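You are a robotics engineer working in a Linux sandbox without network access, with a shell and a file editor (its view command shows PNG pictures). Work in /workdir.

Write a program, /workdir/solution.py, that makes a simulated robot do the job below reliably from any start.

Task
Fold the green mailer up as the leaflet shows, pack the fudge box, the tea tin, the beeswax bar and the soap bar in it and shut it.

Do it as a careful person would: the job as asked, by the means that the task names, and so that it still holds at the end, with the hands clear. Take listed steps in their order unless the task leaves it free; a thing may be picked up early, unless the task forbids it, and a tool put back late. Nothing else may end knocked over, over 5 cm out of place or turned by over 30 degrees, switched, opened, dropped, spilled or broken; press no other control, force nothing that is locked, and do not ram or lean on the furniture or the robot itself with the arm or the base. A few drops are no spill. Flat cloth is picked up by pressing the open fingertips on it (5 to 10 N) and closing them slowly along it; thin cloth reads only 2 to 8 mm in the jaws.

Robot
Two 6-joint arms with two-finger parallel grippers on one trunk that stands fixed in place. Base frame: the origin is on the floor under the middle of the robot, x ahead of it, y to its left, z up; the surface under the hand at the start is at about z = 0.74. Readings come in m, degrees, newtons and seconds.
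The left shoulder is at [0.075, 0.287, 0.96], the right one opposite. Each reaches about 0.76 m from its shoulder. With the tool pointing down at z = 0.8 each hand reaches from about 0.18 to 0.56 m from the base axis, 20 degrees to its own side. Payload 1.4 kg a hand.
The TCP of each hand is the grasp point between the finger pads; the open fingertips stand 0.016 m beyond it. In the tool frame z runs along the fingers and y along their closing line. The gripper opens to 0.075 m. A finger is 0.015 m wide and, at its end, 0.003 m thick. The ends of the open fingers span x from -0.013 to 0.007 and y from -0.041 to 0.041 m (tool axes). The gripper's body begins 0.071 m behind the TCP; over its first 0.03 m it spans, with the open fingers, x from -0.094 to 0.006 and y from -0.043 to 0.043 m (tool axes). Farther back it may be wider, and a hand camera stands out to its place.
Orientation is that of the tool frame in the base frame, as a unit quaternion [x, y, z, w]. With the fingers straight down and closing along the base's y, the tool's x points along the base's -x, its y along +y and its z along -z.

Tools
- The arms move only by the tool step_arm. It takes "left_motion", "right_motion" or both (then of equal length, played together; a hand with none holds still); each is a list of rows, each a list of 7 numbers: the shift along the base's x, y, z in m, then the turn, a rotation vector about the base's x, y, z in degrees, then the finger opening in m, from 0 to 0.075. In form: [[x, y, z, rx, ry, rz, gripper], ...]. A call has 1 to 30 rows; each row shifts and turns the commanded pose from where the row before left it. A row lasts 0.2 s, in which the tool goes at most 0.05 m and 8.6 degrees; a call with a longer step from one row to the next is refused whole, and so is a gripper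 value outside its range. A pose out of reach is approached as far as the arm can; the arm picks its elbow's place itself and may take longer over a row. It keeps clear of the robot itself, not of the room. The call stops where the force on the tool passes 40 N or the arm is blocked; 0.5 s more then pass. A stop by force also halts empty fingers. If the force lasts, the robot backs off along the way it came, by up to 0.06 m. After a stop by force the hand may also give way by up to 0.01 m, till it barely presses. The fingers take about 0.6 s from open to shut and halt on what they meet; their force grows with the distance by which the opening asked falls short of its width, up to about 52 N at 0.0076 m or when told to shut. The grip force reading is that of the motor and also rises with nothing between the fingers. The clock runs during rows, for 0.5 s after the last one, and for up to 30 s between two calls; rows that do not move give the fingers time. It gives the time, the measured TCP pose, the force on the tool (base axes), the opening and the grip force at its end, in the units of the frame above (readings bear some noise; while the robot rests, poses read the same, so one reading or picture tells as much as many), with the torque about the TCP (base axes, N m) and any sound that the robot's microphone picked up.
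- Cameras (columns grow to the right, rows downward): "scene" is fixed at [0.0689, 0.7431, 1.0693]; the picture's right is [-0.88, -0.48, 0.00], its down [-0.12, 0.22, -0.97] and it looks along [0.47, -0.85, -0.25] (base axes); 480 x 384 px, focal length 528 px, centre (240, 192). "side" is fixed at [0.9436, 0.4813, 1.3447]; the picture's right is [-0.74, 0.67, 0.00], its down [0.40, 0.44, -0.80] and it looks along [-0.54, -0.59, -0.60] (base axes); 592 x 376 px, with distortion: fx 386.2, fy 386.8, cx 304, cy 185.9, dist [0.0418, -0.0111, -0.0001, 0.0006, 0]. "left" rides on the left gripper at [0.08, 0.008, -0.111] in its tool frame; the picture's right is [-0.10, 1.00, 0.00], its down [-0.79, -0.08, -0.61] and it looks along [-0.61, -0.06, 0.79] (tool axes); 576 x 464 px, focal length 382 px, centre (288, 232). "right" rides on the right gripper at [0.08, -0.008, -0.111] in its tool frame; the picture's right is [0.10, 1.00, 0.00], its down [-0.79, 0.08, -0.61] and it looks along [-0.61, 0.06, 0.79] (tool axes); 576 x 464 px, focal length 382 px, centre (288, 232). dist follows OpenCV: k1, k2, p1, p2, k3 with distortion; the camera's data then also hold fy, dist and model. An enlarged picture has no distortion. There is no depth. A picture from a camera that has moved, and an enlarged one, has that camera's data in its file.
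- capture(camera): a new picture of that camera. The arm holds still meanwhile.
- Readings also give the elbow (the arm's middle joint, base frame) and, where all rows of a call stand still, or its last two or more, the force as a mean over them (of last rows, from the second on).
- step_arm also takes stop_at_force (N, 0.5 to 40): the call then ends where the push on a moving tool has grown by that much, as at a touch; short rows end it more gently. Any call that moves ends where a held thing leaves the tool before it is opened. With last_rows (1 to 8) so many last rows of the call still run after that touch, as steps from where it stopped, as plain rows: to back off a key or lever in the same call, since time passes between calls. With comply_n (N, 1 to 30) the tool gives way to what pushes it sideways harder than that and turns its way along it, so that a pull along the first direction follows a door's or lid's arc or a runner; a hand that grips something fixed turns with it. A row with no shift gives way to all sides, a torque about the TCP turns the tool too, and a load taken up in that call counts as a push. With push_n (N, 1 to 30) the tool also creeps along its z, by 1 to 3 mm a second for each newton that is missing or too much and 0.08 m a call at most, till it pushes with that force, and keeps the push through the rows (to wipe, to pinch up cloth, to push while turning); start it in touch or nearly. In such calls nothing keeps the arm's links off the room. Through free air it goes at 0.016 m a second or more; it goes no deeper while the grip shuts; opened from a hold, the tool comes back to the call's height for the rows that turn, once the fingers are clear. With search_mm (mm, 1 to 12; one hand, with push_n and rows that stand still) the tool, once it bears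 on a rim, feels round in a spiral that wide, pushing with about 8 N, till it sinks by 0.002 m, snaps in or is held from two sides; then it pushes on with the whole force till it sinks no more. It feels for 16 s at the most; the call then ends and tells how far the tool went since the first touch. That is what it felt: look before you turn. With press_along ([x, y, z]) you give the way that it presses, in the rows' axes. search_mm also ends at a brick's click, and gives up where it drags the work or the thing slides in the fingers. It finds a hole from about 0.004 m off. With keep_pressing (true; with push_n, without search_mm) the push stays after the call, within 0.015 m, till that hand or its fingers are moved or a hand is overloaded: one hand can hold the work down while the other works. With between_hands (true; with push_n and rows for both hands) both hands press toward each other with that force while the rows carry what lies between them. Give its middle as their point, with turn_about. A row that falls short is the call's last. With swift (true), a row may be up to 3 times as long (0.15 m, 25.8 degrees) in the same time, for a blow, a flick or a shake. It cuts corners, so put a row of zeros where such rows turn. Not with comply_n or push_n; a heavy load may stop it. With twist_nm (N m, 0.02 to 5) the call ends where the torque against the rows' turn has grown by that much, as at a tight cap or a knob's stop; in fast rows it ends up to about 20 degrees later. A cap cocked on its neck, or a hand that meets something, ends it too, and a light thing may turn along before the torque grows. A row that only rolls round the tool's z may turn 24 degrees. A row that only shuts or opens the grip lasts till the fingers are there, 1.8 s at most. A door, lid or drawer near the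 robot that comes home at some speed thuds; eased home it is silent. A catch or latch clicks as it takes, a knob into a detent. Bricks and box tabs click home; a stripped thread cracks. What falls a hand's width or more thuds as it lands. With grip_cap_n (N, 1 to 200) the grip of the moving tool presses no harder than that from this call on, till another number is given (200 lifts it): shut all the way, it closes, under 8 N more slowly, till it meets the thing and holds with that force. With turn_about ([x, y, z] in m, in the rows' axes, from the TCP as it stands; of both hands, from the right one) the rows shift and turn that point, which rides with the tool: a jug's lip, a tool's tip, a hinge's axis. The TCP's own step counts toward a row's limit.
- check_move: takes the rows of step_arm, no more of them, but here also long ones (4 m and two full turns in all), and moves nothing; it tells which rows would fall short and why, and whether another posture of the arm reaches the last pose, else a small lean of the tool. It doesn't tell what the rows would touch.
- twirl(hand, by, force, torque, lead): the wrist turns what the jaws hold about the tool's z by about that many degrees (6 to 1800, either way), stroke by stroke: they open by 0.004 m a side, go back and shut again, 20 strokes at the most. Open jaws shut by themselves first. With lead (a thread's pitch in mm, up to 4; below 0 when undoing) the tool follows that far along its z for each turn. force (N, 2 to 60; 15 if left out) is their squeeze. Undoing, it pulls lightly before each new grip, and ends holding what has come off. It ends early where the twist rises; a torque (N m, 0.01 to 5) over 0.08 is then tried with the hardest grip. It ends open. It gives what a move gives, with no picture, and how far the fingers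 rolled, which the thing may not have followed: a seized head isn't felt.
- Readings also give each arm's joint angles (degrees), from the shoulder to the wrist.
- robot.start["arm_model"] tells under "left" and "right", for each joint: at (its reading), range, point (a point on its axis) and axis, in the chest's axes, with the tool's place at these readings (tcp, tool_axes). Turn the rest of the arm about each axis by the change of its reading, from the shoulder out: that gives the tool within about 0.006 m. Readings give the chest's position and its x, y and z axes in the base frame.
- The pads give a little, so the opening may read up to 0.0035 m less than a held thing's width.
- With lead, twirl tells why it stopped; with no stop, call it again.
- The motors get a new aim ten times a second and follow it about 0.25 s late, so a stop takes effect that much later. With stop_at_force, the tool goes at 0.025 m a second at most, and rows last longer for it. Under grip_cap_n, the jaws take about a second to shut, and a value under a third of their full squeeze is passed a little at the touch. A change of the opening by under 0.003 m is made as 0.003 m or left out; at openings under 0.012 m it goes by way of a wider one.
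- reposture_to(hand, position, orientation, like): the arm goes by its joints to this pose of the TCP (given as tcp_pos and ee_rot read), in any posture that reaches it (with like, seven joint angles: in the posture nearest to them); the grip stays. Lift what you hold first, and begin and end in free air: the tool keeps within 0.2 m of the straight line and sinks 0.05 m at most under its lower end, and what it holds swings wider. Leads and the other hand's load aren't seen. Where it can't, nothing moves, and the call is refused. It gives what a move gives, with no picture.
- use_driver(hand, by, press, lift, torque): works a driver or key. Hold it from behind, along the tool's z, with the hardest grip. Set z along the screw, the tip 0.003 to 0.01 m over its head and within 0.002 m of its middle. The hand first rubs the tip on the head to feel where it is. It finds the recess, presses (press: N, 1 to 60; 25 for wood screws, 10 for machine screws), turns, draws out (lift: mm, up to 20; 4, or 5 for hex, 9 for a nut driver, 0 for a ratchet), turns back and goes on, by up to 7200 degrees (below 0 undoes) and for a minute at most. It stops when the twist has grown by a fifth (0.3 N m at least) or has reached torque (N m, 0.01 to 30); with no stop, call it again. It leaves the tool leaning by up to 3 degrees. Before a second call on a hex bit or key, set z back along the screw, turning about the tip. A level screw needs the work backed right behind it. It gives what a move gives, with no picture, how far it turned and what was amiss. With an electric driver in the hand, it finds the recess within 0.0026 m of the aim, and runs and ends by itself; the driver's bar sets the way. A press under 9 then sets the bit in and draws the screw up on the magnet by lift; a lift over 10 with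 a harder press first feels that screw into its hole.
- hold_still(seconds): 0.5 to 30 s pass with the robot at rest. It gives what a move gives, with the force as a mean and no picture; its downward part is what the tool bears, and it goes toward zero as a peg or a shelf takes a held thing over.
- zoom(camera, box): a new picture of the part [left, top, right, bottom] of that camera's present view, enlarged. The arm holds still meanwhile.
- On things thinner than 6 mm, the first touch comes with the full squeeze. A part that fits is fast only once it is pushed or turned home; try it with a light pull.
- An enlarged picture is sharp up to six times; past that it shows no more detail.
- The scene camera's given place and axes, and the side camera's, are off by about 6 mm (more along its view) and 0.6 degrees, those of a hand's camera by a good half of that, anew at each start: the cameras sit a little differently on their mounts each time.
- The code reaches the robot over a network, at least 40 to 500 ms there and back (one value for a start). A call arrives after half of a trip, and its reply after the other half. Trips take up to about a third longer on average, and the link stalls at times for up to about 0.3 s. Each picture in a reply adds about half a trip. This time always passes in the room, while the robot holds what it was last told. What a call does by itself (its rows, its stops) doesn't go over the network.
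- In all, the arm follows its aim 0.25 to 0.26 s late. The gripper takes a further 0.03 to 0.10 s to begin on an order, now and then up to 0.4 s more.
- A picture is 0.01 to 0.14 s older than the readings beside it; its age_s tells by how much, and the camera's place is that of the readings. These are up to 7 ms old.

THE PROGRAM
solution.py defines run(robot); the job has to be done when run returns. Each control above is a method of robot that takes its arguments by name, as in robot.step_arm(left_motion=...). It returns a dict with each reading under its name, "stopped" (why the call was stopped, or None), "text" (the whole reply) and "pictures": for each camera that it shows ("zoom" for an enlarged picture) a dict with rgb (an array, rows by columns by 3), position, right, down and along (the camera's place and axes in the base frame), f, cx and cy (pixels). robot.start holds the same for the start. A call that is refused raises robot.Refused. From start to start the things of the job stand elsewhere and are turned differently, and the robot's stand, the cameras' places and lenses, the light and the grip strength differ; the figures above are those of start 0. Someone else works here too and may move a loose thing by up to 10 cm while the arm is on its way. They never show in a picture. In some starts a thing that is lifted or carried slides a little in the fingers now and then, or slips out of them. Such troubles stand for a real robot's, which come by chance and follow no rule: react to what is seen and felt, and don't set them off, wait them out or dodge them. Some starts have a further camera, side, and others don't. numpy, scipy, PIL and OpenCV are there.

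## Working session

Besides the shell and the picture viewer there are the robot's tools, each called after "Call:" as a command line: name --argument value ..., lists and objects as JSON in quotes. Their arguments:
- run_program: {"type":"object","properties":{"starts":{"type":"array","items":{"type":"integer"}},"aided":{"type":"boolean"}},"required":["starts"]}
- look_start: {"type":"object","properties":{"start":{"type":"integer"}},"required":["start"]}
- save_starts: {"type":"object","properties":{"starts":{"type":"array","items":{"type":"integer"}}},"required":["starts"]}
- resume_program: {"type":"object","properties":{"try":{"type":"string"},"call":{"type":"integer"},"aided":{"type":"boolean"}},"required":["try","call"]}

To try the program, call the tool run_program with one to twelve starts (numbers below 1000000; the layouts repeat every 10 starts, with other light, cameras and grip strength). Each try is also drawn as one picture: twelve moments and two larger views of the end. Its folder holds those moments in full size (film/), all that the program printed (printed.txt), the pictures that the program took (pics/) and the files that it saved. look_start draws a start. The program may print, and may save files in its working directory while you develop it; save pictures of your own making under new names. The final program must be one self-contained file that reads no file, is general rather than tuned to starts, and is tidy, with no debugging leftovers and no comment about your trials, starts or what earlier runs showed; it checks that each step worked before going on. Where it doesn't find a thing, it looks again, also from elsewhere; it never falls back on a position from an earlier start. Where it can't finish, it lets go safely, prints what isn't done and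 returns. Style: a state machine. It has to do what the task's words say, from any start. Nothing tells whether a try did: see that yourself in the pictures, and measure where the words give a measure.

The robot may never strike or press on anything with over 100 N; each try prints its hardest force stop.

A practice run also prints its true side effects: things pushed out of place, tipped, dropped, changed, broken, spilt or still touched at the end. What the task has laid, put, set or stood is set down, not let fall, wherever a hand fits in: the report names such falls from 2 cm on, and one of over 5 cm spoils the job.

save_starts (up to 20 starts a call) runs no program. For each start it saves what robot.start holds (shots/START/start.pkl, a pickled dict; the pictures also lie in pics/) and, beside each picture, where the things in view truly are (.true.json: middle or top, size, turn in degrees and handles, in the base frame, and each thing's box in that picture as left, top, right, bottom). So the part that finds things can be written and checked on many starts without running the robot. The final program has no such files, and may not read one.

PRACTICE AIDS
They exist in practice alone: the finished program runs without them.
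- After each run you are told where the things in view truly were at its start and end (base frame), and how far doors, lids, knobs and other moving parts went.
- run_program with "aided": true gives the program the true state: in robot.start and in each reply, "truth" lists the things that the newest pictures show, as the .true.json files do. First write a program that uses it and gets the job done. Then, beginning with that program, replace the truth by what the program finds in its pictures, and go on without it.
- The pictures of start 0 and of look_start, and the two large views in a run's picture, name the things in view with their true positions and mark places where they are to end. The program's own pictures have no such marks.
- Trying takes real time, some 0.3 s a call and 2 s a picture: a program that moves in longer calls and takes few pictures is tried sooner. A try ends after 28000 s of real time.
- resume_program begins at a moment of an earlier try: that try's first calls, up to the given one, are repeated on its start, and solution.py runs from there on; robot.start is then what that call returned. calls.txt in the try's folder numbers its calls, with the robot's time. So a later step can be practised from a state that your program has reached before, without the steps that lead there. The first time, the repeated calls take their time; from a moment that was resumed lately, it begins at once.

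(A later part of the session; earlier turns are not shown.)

```bash
cd /workdir; wc -l dev/*.py; cat dev/d_vision.py
```

```text
   101 dev/a_math.py
   194 dev/b_arm.py
   168 dev/c_mailer.py
   249 dev/d_vision.py
   209 dev/e_rig.py
   118 dev/f_calib.py
    97 dev/g_place.py
   471 dev/h_fold.py
   144 dev/i_goods.py
   132 dev/j_lid.py
   257 dev/k_pack.py
   236 dev/l_job.py
     3 dev/lib.py
   136 dev/z_dev.py
    84 dev/zz_check.py
    32 dev/zz_dry.py
    12 dev/zz_off.py
    52 dev/zz_reach.py
     4 dev/zzz_wrap.py
  2699 total


# ---------------------------------------------------------------- seeing

def camera_frame(picture):
    return Frame(picture["position"], orthonormal(np.c_[picture["right"], picture["down"], picture["along"]]))


class View:
    """A picture, the camera's place, and how well that place is known (m, radians)."""

    def __init__(self, picture, frame, spread):
        self.rgb, self.f, self.centre = picture["rgb"], picture["f"], vec(picture["cx"], picture["cy"])
        self.frame, self.spread = frame, np.repeat(spread, 3)
        self.hidden = np.zeros(self.rgb.shape[:2], np.uint8)
        colours = self.rgb.astype(np.float32)
        self.green = cv2.GaussianBlur(colours[..., 1] - np.maximum(colours[..., 0], colours[..., 2]), (0, 0), 0.7)

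    def project(self, points):
        local = self.frame.inverse() @ points
        return local[..., :2] / np.maximum(local[..., 2:], 0.005) * self.f + self.centre

    def on_plane(self, pixels, height):
        rays = np.c_[(np.atleast_2d(pixels) - self.centre) / self.f, np.ones(len(np.atleast_2d(pixels)))] @ self.frame.axes.T
        return self.frame.origin + rays * (height - self.frame.origin[2]) / np.minimum(rays[:, 2:], -1e-3)

    def sample(self, image, points):
        """The image's values at a grid of points in the room, and where they are in sight."""
        x, y = np.float32(np.moveaxis(self.project(points) - 0.5, -1, 0))
        seen = cv2.remap(1 - self.hidden, x, y, cv2.INTER_NEAREST) > 0
        return cv2.remap(image, x, y, cv2.INTER_LINEAR), seen

    def hide(self, hulls, margin):
        mask = np.zeros_like(self.hidden)
        for hull in hulls:
            if ((self.frame.inverse() @ hull)[:, 2] > 0.005).any():
                cv2.fillConvexPoly(mask, cv2.convexHull(np.int32(np.clip(self.project(hull), -9999, 9999))), 1)
        self.hidden |= cv2.dilate(mask, cv2.getStructuringElement(cv2.MORPH_ELLIPSE, (2 * margin + 1,) * 2))

    @cached_property
    def wood(self):
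        red, _, blue = self.rgb.transpose(2, 0, 1).astype(np.float32)
        return (red - blue > 0.15 * red + 8) & (self.hidden == 0)

    def lightest_wood(self):
        colours = self.rgb[self.wood | ~self.wood.any()]
        return np.median(colours[colours[:, 1] >= np.percentile(colours[:, 1], 30)], 0).astype(np.float32)

    @cached_property
    def tones(self):
        """The logarithms of the colours, less those of the table."""
        return np.log((self.rgb + np.float32(12)) / (self.table_colour + 12))

    @cached_property
    def glare(self):
        """Whatever is bluer or pinker than wood, as a coloured thing is where it shines."""
        red, green, blue = self.tones.transpose(2, 0, 1)
        return np.clip(3 * np.maximum(blue - red - 0.17, red + blue - 2 * green - 0.12), 0, 0.7) * (self.green < 8)

    def balance(self, point):
        """Judge colours by the table round a point."""
        ring = np.stack(np.meshgrid(*[np.linspace(-0.08, 0.08, 17)] * 2, 0), -1)[:, :, 0]
        tones, seen = self.sample(self.tones, point + ring)
        bare = seen & (self.sample(np.uint8(self.wood), point + ring)[0] > 0) & (np.linalg.norm(ring, axis=-1) > 0.05)
        if bare.sum() > 20:
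            self.tones = self.tones - np.median(tones[bare], 0)

    def peer(self, opening):
        """Keep only what shows through an opening, where the light is dim."""
        window = np.zeros_like(self.hidden)
        cv2.fillConvexPoly(window, cv2.convexHull(np.int32(self.project(opening))), 1)
        self.hidden |= 1 - window
        self.tones, self.glare = self.tones + 0.35, 0

    @cached_property
    def green_edges(self):
        """Points where green ends, with the directions that lead out of it."""
        box = np.ones((7, 7), np.uint8)
        high, low = cv2.dilate(self.green, box), cv2.erode(self.green, box)
        excess = self.green - (high + np.minimum(low, 0)) / 2
        inside = np.uint8((excess > 0) & (high > 12) & (self.green > 3))
        rim = inside > cv2.erode(inside, cv2.getStructuringElement(cv2.MORPH_CROSS, (3, 3)))
        rim &= (low < 0.3 * high) & (self.hidden == 0)
        y, x = np.nonzero(rim[3:-3, 3:-3])
        y, x = y + 3, x + 3
        slope = np.c_[cv2.Sobel(self.green, cv2.CV_32F, 1, 0)[y, x], cv2.Sobel(self.green, cv2.CV_32F, 0, 1)[y, x]] / 8
        steep = np.linalg.norm(slope, axis=1) + 1e-6
        out = -slope / steep[:, None]
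        return np.c_[x, y] + 0.5 + out * np.clip(excess[y, x] / steep, -1, 1.2)[:, None], out


COARSE = (30, 20, 12, 8, 5, 3, 2, 1.5, 1, 1, 1)
FINE = COARSE[3:]


def edge_terms(view, mailer, scale):
    """Match a view's green edges with the mailer's: weights, misses and their slopes by each unknown."""
    pixels, normals = view.green_edges
    points, outward, tangent, owner = mailer.visible_edges(view.frame.origin)
    spots = view.project(points)
    along = view.project(points + 1e-4 * tangent) - spots
    length = np.linalg.norm(along, axis=1, keepdims=True) + 1e-12
    across = along[:, ::-1] * [-1, 1] / length
    across *= np.sign(((view.project(points + 1e-4 * outward) - spots) * across).sum(1))[:, None]
    stress = 2 * max(scale, 5)
    k = cKDTree(np.c_[spots, across * stress]).query(np.c_[pixels, normals * stress])[1]
    points, across, offset = points[k], across[k], pixels - spots[k]
    miss = (offset * across).sum(1)
    aside = np.maximum(np.abs((offset * along[k] / length[k]).sum(1)) - length[k, 0] * PATTERN.SPACING / 2e-4, 0)
    weight = ((normals * across).sum(1) > 0.7) / (1 + (miss ** 2 + aside ** 2) / (1.5 * scale) ** 2) ** 2
    local = view.frame.inverse() @ points
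    depth = np.maximum(local[:, 2:], 0.005)
    slope = np.c_[across / depth, -(across * local[:, :2]).sum(1, keepdims=True) / depth ** 2] @ view.frame.axes.T * view.f
    creases = [np.cross(f.axes @ axis, points - f @ crease)
               for f, axis, crease in zip(mailer.panels(), PATTERN.axis, PATTERN.crease)]
    by_angles = np.einsum("kni,ni->nk", np.array(creases), slope) * PATTERN.moves_with[owner[k]]
    by_mailer = np.c_[slope, np.cross(points - mailer.frame.origin, slope), by_angles]
    return weight, miss, by_mailer, -np.c_[slope, np.cross(points - view.frame.origin, slope)]


def fit(views, mailer, place=(1e-6,) * 6, creases=None, scales=FINE):
    """Adjust the mailer and the views' cameras, each within its spread, till the edges agree.

    Returns the mailer, the share of edges explained in each view, and the information matrix.
    """
    first, frames, names = mailer, [v.frame for v in views], PATTERN.names
    own = 6 + len(names)
    spread = np.r_[place, np.radians([(creases or {}).get(n, 1e-4) for n in names]), *[v.spread for v in views]]
    for scale in scales:
        information, shares = np.zeros((len(spread),) * 2), []
        pull = -np.r_[mailer.frame.minus(first.frame), np.radians([mailer.angles[n] - first.angles[n] for n in names]),
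                      *[v.frame.minus(f) for v, f in zip(views, frames)]] / spread ** 2
        for i, view in enumerate(views):
            weight, miss, by_mailer, by_camera = edge_terms(view, mailer, scale)
            shares.append(weight.sum() / max(len(weight), 100))
            columns = np.r_[:own, own + 6 * i:own + 6 * i + 6]
            slopes = np.c_[by_mailer, by_camera]
            weighted = slopes.T * weight / (8 * scale ** 2)
            information[np.ix_(columns, columns)] += weighted @ slopes
            pull[columns] += weighted @ miss
        step = spread * np.linalg.solve(information * spread * spread[:, None] + np.eye(len(spread)), pull * spread)
        mailer = Mailer(mailer.frame.nudged(step[:6]),
                        {n: min(mailer.angles[n] + d, 93 if n == "lid" else 180) for n, d in zip(names, np.degrees(step[6:own]))})
        for view, nudge in zip(views, step[own:].reshape(-1, 6)):
            view.frame = view.frame.nudged(nudge)
    return mailer, shares, information


def rivals(mailer, name):
    """Other likely angles for a crease in doubt; a side flap is flat, raised, sprung back from a roll, or locked."""
    if name.endswith("outer"):
        creases = [name.replace("outer", part) for part in ("outer", "top", "inner")]
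        return [dict(zip(creases, angles)) for angles in ((0, 0, 0), (38, 3, 3), (52, 42, 60), (90, 80, 100))]
    return [{name: mailer.angles[name] + step} for step in (-50, -25, 25)]


def refit(views, mailer, doubts=(), rocking=False):
    """Fit the mailer anew, trying several angles for the creases in doubt; also how well it agrees with the views."""
    frames = [view.frame for view in views]
    place = (0.015, 0.015, 0.01, 0.1, 0.02, 0.1) if rocking else (0.015, 0.015, 0.0005, 0.003, 0.003, 0.1)
    creases = {name: 15 if name in doubts else 4 for name in PATTERN.names[1:]}

    def attempt(guess):
        for view, frame in zip(views, frames):
            view.frame = frame
        found, shares, _ = fit(views, guess, place, creases, COARSE)
        on_wood = [np.prod(view.sample(np.uint8(view.wood), found.hem()[None]), axis=0).mean() for view in views]
        return found, np.mean(shares) - 2 * np.mean(on_wood)

    guesses = [mailer.rocked(0), mailer.rocked(mailer.angles["back"])] if rocking else [mailer]
    best = max(map(attempt, guesses), key=lambda result: result[1])
    for name in doubts:
        others = [attempt(best[0].bent(angles)) for angles in rivals(mailer, name)]
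        best = max(best, *others, key=lambda result: result[1])
    return attempt(best[0])


CELL = 0.005


def table_grid(cell):
    """Points of the table's plane in front of the robot; rows run along y."""
    x, y = np.meshgrid(np.arange(-0.1, 1.0, cell), np.arange(-0.75, 0.75, cell))
    return np.stack([x, y, np.full_like(x, TABLE + CARD)], -1)


def search_blank(views):
    """The flat blank's rough place, and the share of it that the views bear out."""
    cell = 0.005
    grid = table_grid(cell)
    votes, counts = np.zeros(grid.shape[:2], np.float32), 1e-6
    for view in views:
        vote, seen = view.sample(np.float32(np.where(view.green > 10, 1, -1 * view.wood)), grid)
        votes, counts = votes + vote * seen, counts + np.abs(vote) * seen
    votes = np.float32(votes / np.maximum(counts, 1))
    offsets = np.stack(np.meshgrid(*[np.arange(-70, 71) * cell] * 2), -1)
    best = (-np.inf, None)
    for yaw in range(-180, 180, 3):
        shape = np.float32(PATTERN.panel_at(offsets @ turn(Z, yaw)[:2, :2]) >= 0)
        _, score, _, (column, row) = cv2.minMaxLoc(cv2.filter2D(votes, -1, shape / shape.sum(), borderType=cv2.BORDER_CONSTANT))
        if score > best[0]:
            best = (score, Frame((*grid[row, column, :2], TABLE), turn(Z, yaw)))
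    return Mailer(best[1]), best[0]


def search_mailer(views, mailer):
    """The mailer, folded as it is, at the nearby place where the views show green rather than wood within its outline."""
    points = mailer.hem() - mailer.frame.origin
    shifts = np.stack(np.meshgrid(*[np.linspace(-0.13, 0.13, 27)] * 2, 0), -1).reshape(-1, 3)
    votes = [np.float32(np.where(view.green > 8, 0.3, -1.0 * view.wood)) for view in views]
    best = (-np.inf, None)
    for yaw in range(-48, 49, 6):
        places = (mailer.frame.origin + shifts)[:, None] + points @ turn(Z, yaw).T
        scores = sum(np.prod(view.sample(vote, places), axis=0).sum(1) for view, vote in zip(views, votes))
        if scores.max() > best[0]:
            best = (scores.max(), mailer.frame.nudged(np.r_[shifts[scores.argmax()], 0, 0, np.radians(yaw)]))
    return Mailer(best[1], mailer.angles)


def bare_table(views):
    """Which cells of the table's grid show nothing but the table."""
    grid, votes = table_grid(CELL), 0
    for view in views:
        tones, seen = view.sample(cv2.GaussianBlur(view.tones, (0, 0), 2), grid)
        plain = (np.abs(tones[..., 1] + 0.05) < 0.3) & (np.ptp(tones, axis=-1) < 0.22)
        votes = votes + np.where(plain, 1, -1) * seen / np.linalg.norm(grid - view.frame.origin, axis=-1) ** 4
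    return cv2.medianBlur(np.uint8(votes > 0), 3) > 0


def fingertip_marks(gap):
    return np.array([(0.0055, side * (gap / 2 + 0.0012), 0) for side in (1, -1)])


def find_fingertips(view, expected):
    """The pixels of the two fingertips' ends, or None where they do not stand out."""
    light, found = view.rgb.max(2).astype(np.float32), []
    for x, y in np.int32(expected):
        patch = cv2.resize(light[y - 32:y + 40, x - 32:x + 32], None, fx=4, fy=4, interpolation=cv2.INTER_LINEAR)
        dark, bright = np.percentile(patch, 4), np.percentile(patch, 55)
        solid = cv2.morphologyEx(np.uint8(patch < (dark + bright) / 2), cv2.MORPH_OPEN, np.ones((9, 9), np.uint8))
        _, labels, stats, _ = cv2.connectedComponentsWithStats(solid)
        if bright < dark + 50 or len(stats) < 2:
            return None
        rows, columns = np.nonzero(labels == 1 + np.argmax(stats[1:, cv2.CC_STAT_AREA]))
        end = columns[rows < rows.min() + 12]
        if rows.min() < 4 or np.ptp(end) > 56:
            return None
        found.append((x - 32 + (end.mean() + 0.5) / 4, y - 32 + rows.min() / 4))
    return np.array(found)
```

```bash
cd /workdir; cat dev/c_mailer.py; cat dev/e_rig.py
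```

```text
# ---------------------------------------------------------------- the mailer
# Its frame: the origin under the middle of the floor, x to its right side, y toward the lid.

TABLE = 0.74
CARD = 2.9 * MM
FRONT_Y, BACK_Y, SIDE_X, EAR_X, WALL = -0.0665, 0.0665, 0.1083, 0.105, 0.0632
LID_Y, TUCK_Y, WING_X, INNER = 0.1297, 0.259, 0.0972, 0.0607
CREASE_STIFFNESS = {"front": 1.0, "back": 1.0, "lid": 0.6, "tuck": 0.65, "ear": 0.27, "side": 0.65, "wing": 0.25}


def springback(angle):
    """Where a crease comes to rest after it was bent to `angle`."""
    return max(0.565 * (angle - 8), 0)


def resistance(kind, angle, most=0):
    """The moment that holds a crease at `angle` when it has been bent to `most` before."""
    return CREASE_STIFFNESS[kind] * np.radians(max(angle - springback(max(angle, most)), 0))


def mirrored(half):
    return half + [(-x, y) for x, y in half[::-1] if x]


def panel_table():
    """Each panel's name, parent, a point of its crease, the way it extends, and its outline (mm)."""
    panels = [
        ("floor", None, (0, 0), (0, 1), mirrored([(108.3, -66.5), (108.3, 66.5)])),
        ("front", "floor", (0, -66.5), (0, -1), mirrored(
            [(0, -118.5), (4, -119.3), (7.8, -121.7), (10.2, -125.3), (11, -129.5), (105.3, -129.5), (105.3, -66.5)])),
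        ("back", "floor", (0, 66.5), (0, 1), mirrored([(105.3, 66.5), (105.3, 129.7)])),
        ("lid", "back", (0, 129.7), (0, 1), mirrored([(97.2, 129.7), (97.2, 259.3)])),
        ("tuck", "lid", (0, 259.3), (0, 1), mirrored(
            [(92, 259.3), (92, 296), (90.5, 303.5), (86, 310), (79.5, 314.3), (72, 315.8)]))]
    ear = [(105.3, 69.5), (163.5, 69.5), (166.5, 72.5), (166.5, 112), (143, 124.5), (105.3, 126.8)]
    wing = [(97.2, 131.4), (104, 132.5), (112, 136.5), (120, 142.3), (128, 150.5), (135, 159.5),
            (150.3, 187), (150.3, 234), (97.2, 252.8)]
    for hand, s in SIDE.items():
        for name, parent, crease, outline in (
                ("front ear", "front", (105.3, -66.5), [(x, -y) for x, y in ear]),
                ("back ear", "back", (105.3, 66.5), ear),
                ("outer", "floor", (108.3, 0), [(108.3, -68), (171.4, -68), (171.4, 68), (108.3, 68)]),
                ("top", hand + " outer", (171.4, 0), [(171.4, -64.5), (177.8, -64.2), (177.8, 64.2), (171.4, 64.5)]),
                ("inner", hand + " top", (177.8, 0), [(177.8, -64.2), (238.5, -61), (238.5, 61), (177.8, 64.2)]),
                ("wing", "lid", (97.2, 129.7), wing)):
            panels.append((f"{hand} {name}", parent, (-s * crease[0], crease[1]), (-s, 0), [(-s * x, y) for x, y in outline]))
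    return panels


class Pattern:
    """The die-cut shape: which panel lies where, and points along all edges."""
    CELL, CORNER, SPACING = 0.25 * MM, vec(-0.26, -0.15), 2 * MM

    def __init__(self):
        table = panel_table()
        self.names = [row[0] for row in table]
        self.parent = [self.names.index(row[1]) if row[1] else -1 for row in table]
        self.crease = np.array([(x * MM, y * MM, CARD / 2) for _, _, (x, y), _, _ in table])
        self.axis = np.array([np.cross(vec(*row[3], 0), Z) for row in table])
        self.outlines = [np.array(row[4]) * MM for row in table]
        self.moves_with = np.eye(len(table), dtype=bool)
        for k, parent in enumerate(self.parent[1:], 1):
            self.moves_with[k] |= self.moves_with[parent]
        slots = [np.array([(99.3, 20.8), (104, 20.8), (104, 48.3), (99.3, 48.3)]) * [a * MM, b * MM]
                 for a in (1, -1) for b in (1, -1)]
        loops = [(k, loop, k) for k, loop in enumerate(self.outlines)] + [(0, loop, -1) for loop in slots]
        self.map = np.zeros((1920, 2080), np.uint8)
        for _, loop, fill in loops:
            corners = np.int32(np.round(((loop - self.CORNER) / self.CELL - 0.5) * 16))
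            cv2.fillPoly(self.map, [corners], fill + 1, shift=4)
        rows = []
        for k, loop, fill in loops:
            following = np.roll(loop, -1, 0)
            winding = np.sign(np.sum(loop[:, 0] * following[:, 1] - loop[:, 1] * following[:, 0]))
            for a, b in zip(loop, following):
                count = int(np.ceil(np.linalg.norm(b - a) / self.SPACING))
                out = unit(vec(b[1] - a[1], a[0] - b[0])) * (winding if fill >= 0 else -winding)
                rows += [(*(a + (b - a) * (i + 0.5) / count), *out, k) for i in range(count)]
        rows = np.array(rows)
        self.edge, self.outward, self.owner = rows[:, :2], rows[:, 2:4], rows[:, 4].astype(int)
        self.neighbour = self.panel_at(self.edge + 0.6 * MM * self.outward)
        self.tree = cKDTree(self.edge[::4])

    def distance(self, xy):
        """How far points lie beside the flat blank."""
        return np.where(self.panel_at(xy) < 0, self.tree.query(xy, distance_upper_bound=0.2)[0], 0)

    def panel_at(self, xy):
        """The panel's index at points of the flat blank, -1 beside it."""
        cell = np.clip((xy - self.CORNER) / self.CELL, 0, vec(2079, 1919)).astype(int)
        return self.map[cell[..., 1], cell[..., 0]].astype(int) - 1


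PATTERN = Pattern()


class Mailer:
    """The mailer's place and the angles of its creases (degrees; 90 is folded)."""

    def __init__(self, frame, angles=None):
        self.frame = frame
        self.angles = dict.fromkeys(PATTERN.names, 0.0) | (angles or {})

    def bent(self, angles):
        return Mailer(self.frame, self.angles | angles)

    def rocked(self, degrees):
        """With the floor tilted up about the back crease by that much."""
        hinge, axes = self.frame @ vec(0, BACK_Y, 0), turn(Z, self.frame.yaw)
        level = Frame(vec(*hinge[:2], TABLE) - axes @ vec(0, BACK_Y, 0), axes)
        return Mailer(level @ swing(vec(0, BACK_Y, CARD / 2), X, -degrees), self.angles)

    @property
    def tilt(self):
        return -np.degrees(np.arcsin(self.frame.axes[2, 1]))

    def panels(self):
        """For each panel, the motion that takes its flat place to its place in the room."""
        frames = [self.frame]
        for k, name in enumerate(PATTERN.names[1:], 1):
            frames.append(frames[PATTERN.parent[k]] @ swing(PATTERN.crease[k], PATTERN.axis[k], self.angles[name]))
        return frames

    def panel(self, name):
        return self.panels()[PATTERN.names.index(name)]

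    def flap(self, name, angle=None):
        """A flap's frame, at its own angle or another: x along its crease, y out across it, z off its inner face.

        Flaps that mirror each other get frames that do, so some of these are left-handed.
        """
        k = PATTERN.names.index(name)
        out = np.cross(Z, PATTERN.axis[k])
        along = X if out[1] else -Y if "front" in name else Y
        lying = Frame(PATTERN.crease[k], np.c_[along, out, Z])
        return self.bent({} if angle is None else {name: angle}).panel(name) @ lying

    def corners(self):
        return np.concatenate([frame @ np.c_[outline, np.zeros(len(outline))]
                               for frame, outline in zip(self.panels(), PATTERN.outlines)])

    def hem(self):
        """Points on the card, a little inside the panels' edges."""
        inner = np.c_[PATTERN.edge - 0.004 * PATTERN.outward, np.zeros(len(PATTERN.edge))]
        return np.concatenate([frame @ inner[PATTERN.owner == k][::8] for k, frame in enumerate(self.panels())])

    def visible_edges(self, eye):
        """Edge points of the faces seen from `eye`: places, outward directions, tangents and panels."""
        frames = self.panels()
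        origins, axes = np.array([f.origin for f in frames]), np.array([f.axes for f in frames])
        eyes = np.einsum("kji,kj->ki", axes, eye - origins)
        facing = eyes[:, 2] > CARD / 2
        keep = (PATTERN.neighbour < 0) | (facing[PATTERN.neighbour] != facing[PATTERN.owner])
        owner, outward = PATTERN.owner[keep], PATTERN.outward[keep]
        local = np.c_[PATTERN.edge[keep], CARD * facing[owner]]
        points = np.einsum("nij,nj->ni", axes[owner], local) + origins[owner]
        sight = points - eye
        seen = np.abs((sight * axes[owner, :, 2]).sum(1)) > 0.1 * np.linalg.norm(sight, axis=1)
        for k in range(len(frames)):
            rays = sight @ axes[k]
            share = (CARD / 2 - eyes[k, 2]) / np.where(np.abs(rays[:, 2]) < 1e-9, 1e-9, rays[:, 2])
            hit = PATTERN.panel_at(eyes[k, :2] + share[:, None] * rays[:, :2]) == k
            seen &= ~(hit & (share > 0) & (share < 0.998) & (owner != k))
        plane = axes[owner[seen], :, :2]
        return (points[seen], np.einsum("nij,nj->ni", plane, outward[seen]),
                np.einsum("nij,nj->ni", plane, outward[seen][:, ::-1] * [-1, 1]), owner[seen])


# ---------------------------------------------------------------- the robot

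HIGH = 0.975
JOINT_STEP = np.radians([5, 5, 6, 8, 8, 8])


class Trouble(Exception):
    """A step did not work."""


class Stop:
    """A point on a hand's way: the fingertips' frame, their opening, and the force they should exert."""

    def __init__(self, frame, grip=None, force=(0, 0, 0), torque=(0, 0, 0)):
        self.frame = Frame(frame.origin, frame.axes * [1, np.sign(np.linalg.det(frame.axes)), 1])
        self.grip, self.load = grip, np.r_[force, torque].astype(float)


def raised(stop, height):
    return Stop(stop.frame.shifted(height * Z), stop.grip)


def withdrawn(stop, length):
    return Stop(stop.frame @ Frame((0, 0, -length)), stop.grip)


class Rig:
    """Moves the arms by their true fingertip frames, and takes pictures with corrected cameras."""

    def __init__(self, robot):
        self.robot = robot
        self.arms = {name: Arm(name, robot.start) for name in SIDE}
        self.left, self.right = self.arms.values()
        self.fixed = {name: {k: v for k, v in picture.items() if k != "rgb"} | {"size": picture["rgb"].shape[1::-1]}
                      for name, picture in robot.start["pictures"].items() if name not in SIDE}
        self.corrections = {name: np.zeros(6) for name in self.fixed}
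        self.clicks, self.table_colours = 0, {}

    def other(self, arm):
        return self.right if arm is self.left else self.left

    def absorb(self, reply):
        self.clicks += sum(line.count("click") for line in reply["text"].splitlines() if line.startswith("heard"))
        for arm in self.arms.values():
            arm.read(reply)

    def row(self, arm, angles, grip, load):
        """The row that takes the arm's command on to a new aim."""
        arm.sense = np.clip(arm.sense + (angles - arm.wanted) / 0.004, -1, 1)
        arm.wanted, arm.grip, arm.load = angles, grip, load
        jacobian = arm.jacobian(arm.wanted)[1]
        command = arm.wanted + arm.trim + arm.drag * arm.sense + jacobian.T @ arm.load / STIFFNESS
        arm.command = np.clip(command, arm.range[:, 0] + 0.005, arm.range[:, 1] - 0.005)
        frame = arm.chain(arm.command)[0]
        step = (frame @ TIP.inverse()).minus(arm.sent @ TIP.inverse())
        arm.sent = frame
        return np.r_[step[:3], np.degrees(step[3:]), arm.grip]

    def send(self, aims, **options):
        """Take the arms through their aims (joint angles, opening, load), a row each; tells how many were passed."""
        rows, origin = {arm.name + "_motion": [] for arm in aims}, []
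        for count, together in enumerate(zip(*aims.values())):
            steps = [self.row(arm, *aim) for arm, aim in zip(aims, together)]
            parts = int(max(max(np.linalg.norm(s[:3]) / 0.048, np.linalg.norm(s[3:6]) / 8.4) for s in steps)) + 1
            origin += [count] * parts
            for motion, step in zip(rows.values(), steps):
                motion += [[*map(float, step[:6] / parts), float(step[6])]] * parts
        for i in range(0, len(origin), 30):
            reply = self.robot.step_arm(**{name: motion[i:i + 30] for name, motion in rows.items()}, **options)
            self.absorb(reply)
            lost = re.search(r"row (\d+) \((\w+) hand\).*left the tool", reply["stopped"] or "")
            if lost and (self.arms[lost[2]].grip > 0 or self.arms[lost[2]].gap > 0.0008):
                for arm in self.arms.values():
                    arm.sent = arm.reading
                return origin[min(i + int(lost[1]), len(origin)) - 1]
            if reply["stopped"] or "out of reach" in reply["text"]:
                for arm in self.arms.values() if reply["stopped"] else aims:
                    arm.lose_track()
                raise Trouble(f"the arm stopped short: {reply['stopped'] or 'out of reach'}")
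        return origin[-1] + 1

    def move(self, ways, speed=0.15, rest=1, **options):
        """Take each arm through its stops; the arms pass their stops together. `speed` is in m/s."""
        ways = {arm: way if isinstance(way, list) else [way] for arm, way in ways.items()}
        plans = {arm: [] for arm in ways}
        lasts = {arm: Stop(arm.goal, arm.grip, *arm.load.reshape(2, 3)) for arm in ways}
        for stops in zip(*ways.values()):
            count = 1
            for last, stop in zip(lasts.values(), stops):
                step = stop.frame.minus(last.frame)
                length = max(np.linalg.norm(step[:3]), 0.2 * np.linalg.norm(step[3:]), 0.003 * np.linalg.norm(stop.load - last.load))
                length = max(length, abs(stop.grip - last.grip) / 2 if stop.grip and last.grip else 0)
                count = max(count, int(np.ceil(length / (0.2 * speed) - 0.05)))
            for arm, stop in zip(ways, stops):
                last, plan = lasts[arm], plans[arm]
                grip = last.grip if stop.grip is None else stop.grip
                for share in np.arange(1, count + 1) / count:
                    load = last.load + share * (stop.load - last.load)
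                    q, miss = arm.angles_for(last.frame.blend(stop.frame, share), plan[-1][0] if plan else None, load)
                    if miss > 0.012 and share == 1:
                        raise Trouble(f"the {arm.name} hand cannot reach {stop.frame.origin.round(3)}")
                    plan.append((q, last.grip + share * (grip - last.grip) if grip and last.grip else grip, load))
                lasts[arm] = Stop(stop.frame, grip, *stop.load.reshape(2, 3))
        self.play(plans, rest, **options)

    def travel(self, stops, rest=0):
        """Swing each arm to a stop through free air, joint by joint."""
        for arm in stops:
            self.resume(arm)
        ends = {arm: arm.posture(stop.frame) for arm, stop in stops.items()}
        if any(miss > 0.008 for _, miss in ends.values()):
            raise Trouble("a hand cannot reach its place")
        count = 1 + int(max(np.abs((q - arm.wanted) / JOINT_STEP).max() for arm, (q, _) in ends.items()))
        self.play({arm: [(q, arm.grip if stops[arm].grip is None else stops[arm].grip, np.zeros(6))
                         for q in arm.sweep(end, count)] for arm, (end, _) in ends.items()}, rest)

    def play(self, plans, rest, **options):
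        """Run through each arm's aims and stay for `rest` rows; go on where open fingers have merely lost touch."""
        plans = {arm: plan + plan[-1:] * rest for arm, plan in plans.items()}
        for _ in range(4):
            total, passed = len(next(iter(plans.values()))), self.send(plans, **options)
            if passed == total:
                return
            plans = {arm: plans.get(arm, [(arm.wanted, arm.grip, arm.load)] * total)[passed:] for arm in self.arms.values()}
        raise Trouble("the fingers keep losing touch")

    def resume(self, arm, beyond=0.004):
        """In free air: give an arm that is astray its command outright, since rows that fall short leave that unknown."""
        if arm.miss >= beyond:
            arm.sent = arm.chain(arm.command)[0]
            tcp = arm.sent @ TIP.inverse()
            self.absorb(self.robot.reposture_to(
                hand=arm.name, position=tcp.origin.tolist(), orientation=Rotation.from_matrix(tcp.axes).as_quat().tolist(),
                like=np.degrees(np.insert(arm.command, 2, 0)).tolist()))

    def settle(self, *arms, within=0.001):
        """In free air: correct the commands till the fingertips are where they are wanted."""
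        before = {arm: (arm.trim.copy(), arm.drag.copy()) for arm in arms}
        for arm in arms:
            self.resume(arm)
        for _ in range(4):
            astray = [arm for arm in arms if arm.miss > within]
            if not astray:
                return
            for arm in astray:
                arm.learn()
            self.play({arm: [(arm.wanted, arm.grip, arm.load)] for arm in astray}, 1)
        if max(arm.miss for arm in arms) > 0.006:
            for arm in arms:
                arm.trim, arm.drag = before[arm]
            raise Trouble("something is in the way of a hand")

    def pinch(self, spots, back=0.045, aside=0.0, rise=0.03):
        """Bring each hand's open fingers from `back` and `aside` round the card at its spot, and shut them on it."""
        ready = {arm: Stop(withdrawn(spot, back).frame.shifted(aside * arm.side * Y), spot.grip) for arm, spot in spots.items()}
        self.travel({arm: raised(withdrawn(spot, 0.005), rise) for arm, spot in ready.items()})
        self.move(ready, 0.15, rest=2)
        self.settle(*spots, within=0.003)
        self.move(spots, 0.08)
        self.move({arm: Stop(spot.frame, SHUT) for arm, spot in spots.items()}, rest=4)
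        self.check_pinch(*spots)

    def check_pinch(self, *arms):
        for arm in arms:
            if not 0.0009 < arm.gap < 0.007:
                raise Trouble(f"the {arm.name} hand has not got the card")

    def back_off(self):
        """Unload and open the low hands, and draw them out and up."""
        spots = {arm: Stop(arm.tip if arm.load.any() else arm.goal, np.clip(arm.gap + 0.008, 0.03, OPEN))
                 for arm in self.arms.values() if arm.goal.origin[2] < HIGH - 0.005 or arm.gap < 0.02}
        if spots:
            self.move(spots, 0.1, rest=3, grip_cap_n=200)
        for arm, spot in spots.items():
            out = withdrawn(spot, 0.05)
            for stop in (out, raised(out, np.clip(HIGH - out.frame.origin[2], 0, 0.08))):
                with suppress(Trouble):
                    self.move({arm: stop}, 0.1, rest=0)

    def look(self, arm):
        """A view from the arm's own camera; it notes the joints, for learning the arm's errors."""
        picture = self.robot.capture(camera=arm.name)["pictures"][arm.name]
        arm.q = arm.solve(camera_frame(picture) @ arm.mount.inverse(), arm.q)[0]
        view = View(picture, arm.tip @ arm.true_mount(arm.error), (0.0015, np.radians(0.3)))
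        view.q, view.lag, view.gap = arm.q.copy(), arm.command - arm.q, arm.gap
        view.hide(arm.tip @ finger_hulls(arm.gap), 16)
        view.hide(self.other(arm).hulls(), 6)
        if arm.name not in self.table_colours:
            self.table_colours[arm.name] = view.lightest_wood()
        view.table_colour = self.table_colours[arm.name]
        return view

    def watch(self, name, points=None):
        """A view from a fixed camera, enlarged to hold `points`."""
        camera = self.fixed[name]
        frame = camera_frame(camera).nudged(self.corrections[name])
        box = np.r_[0, 0, camera["size"]]
        if points is not None:
            local = frame.inverse() @ points
            pixels = local[:, :2] / np.maximum(local[:, 2:], 0.05) * camera["f"] + [camera["cx"], camera["cy"]]
            low, high = np.maximum(pixels.min(0) - 8, 0), np.minimum(pixels.max(0) + 8, camera["size"])
            if (high - low > 20).all():
                box = np.r_[low, high]
        picture = self.robot.zoom(camera=name, box=[int(b) for b in box])["pictures"]["zoom"]
        view = View(picture, frame, (0.001, np.radians(0.1)))
        view.hide(self.left.hulls() + self.right.hulls(), 6)
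        return view
```

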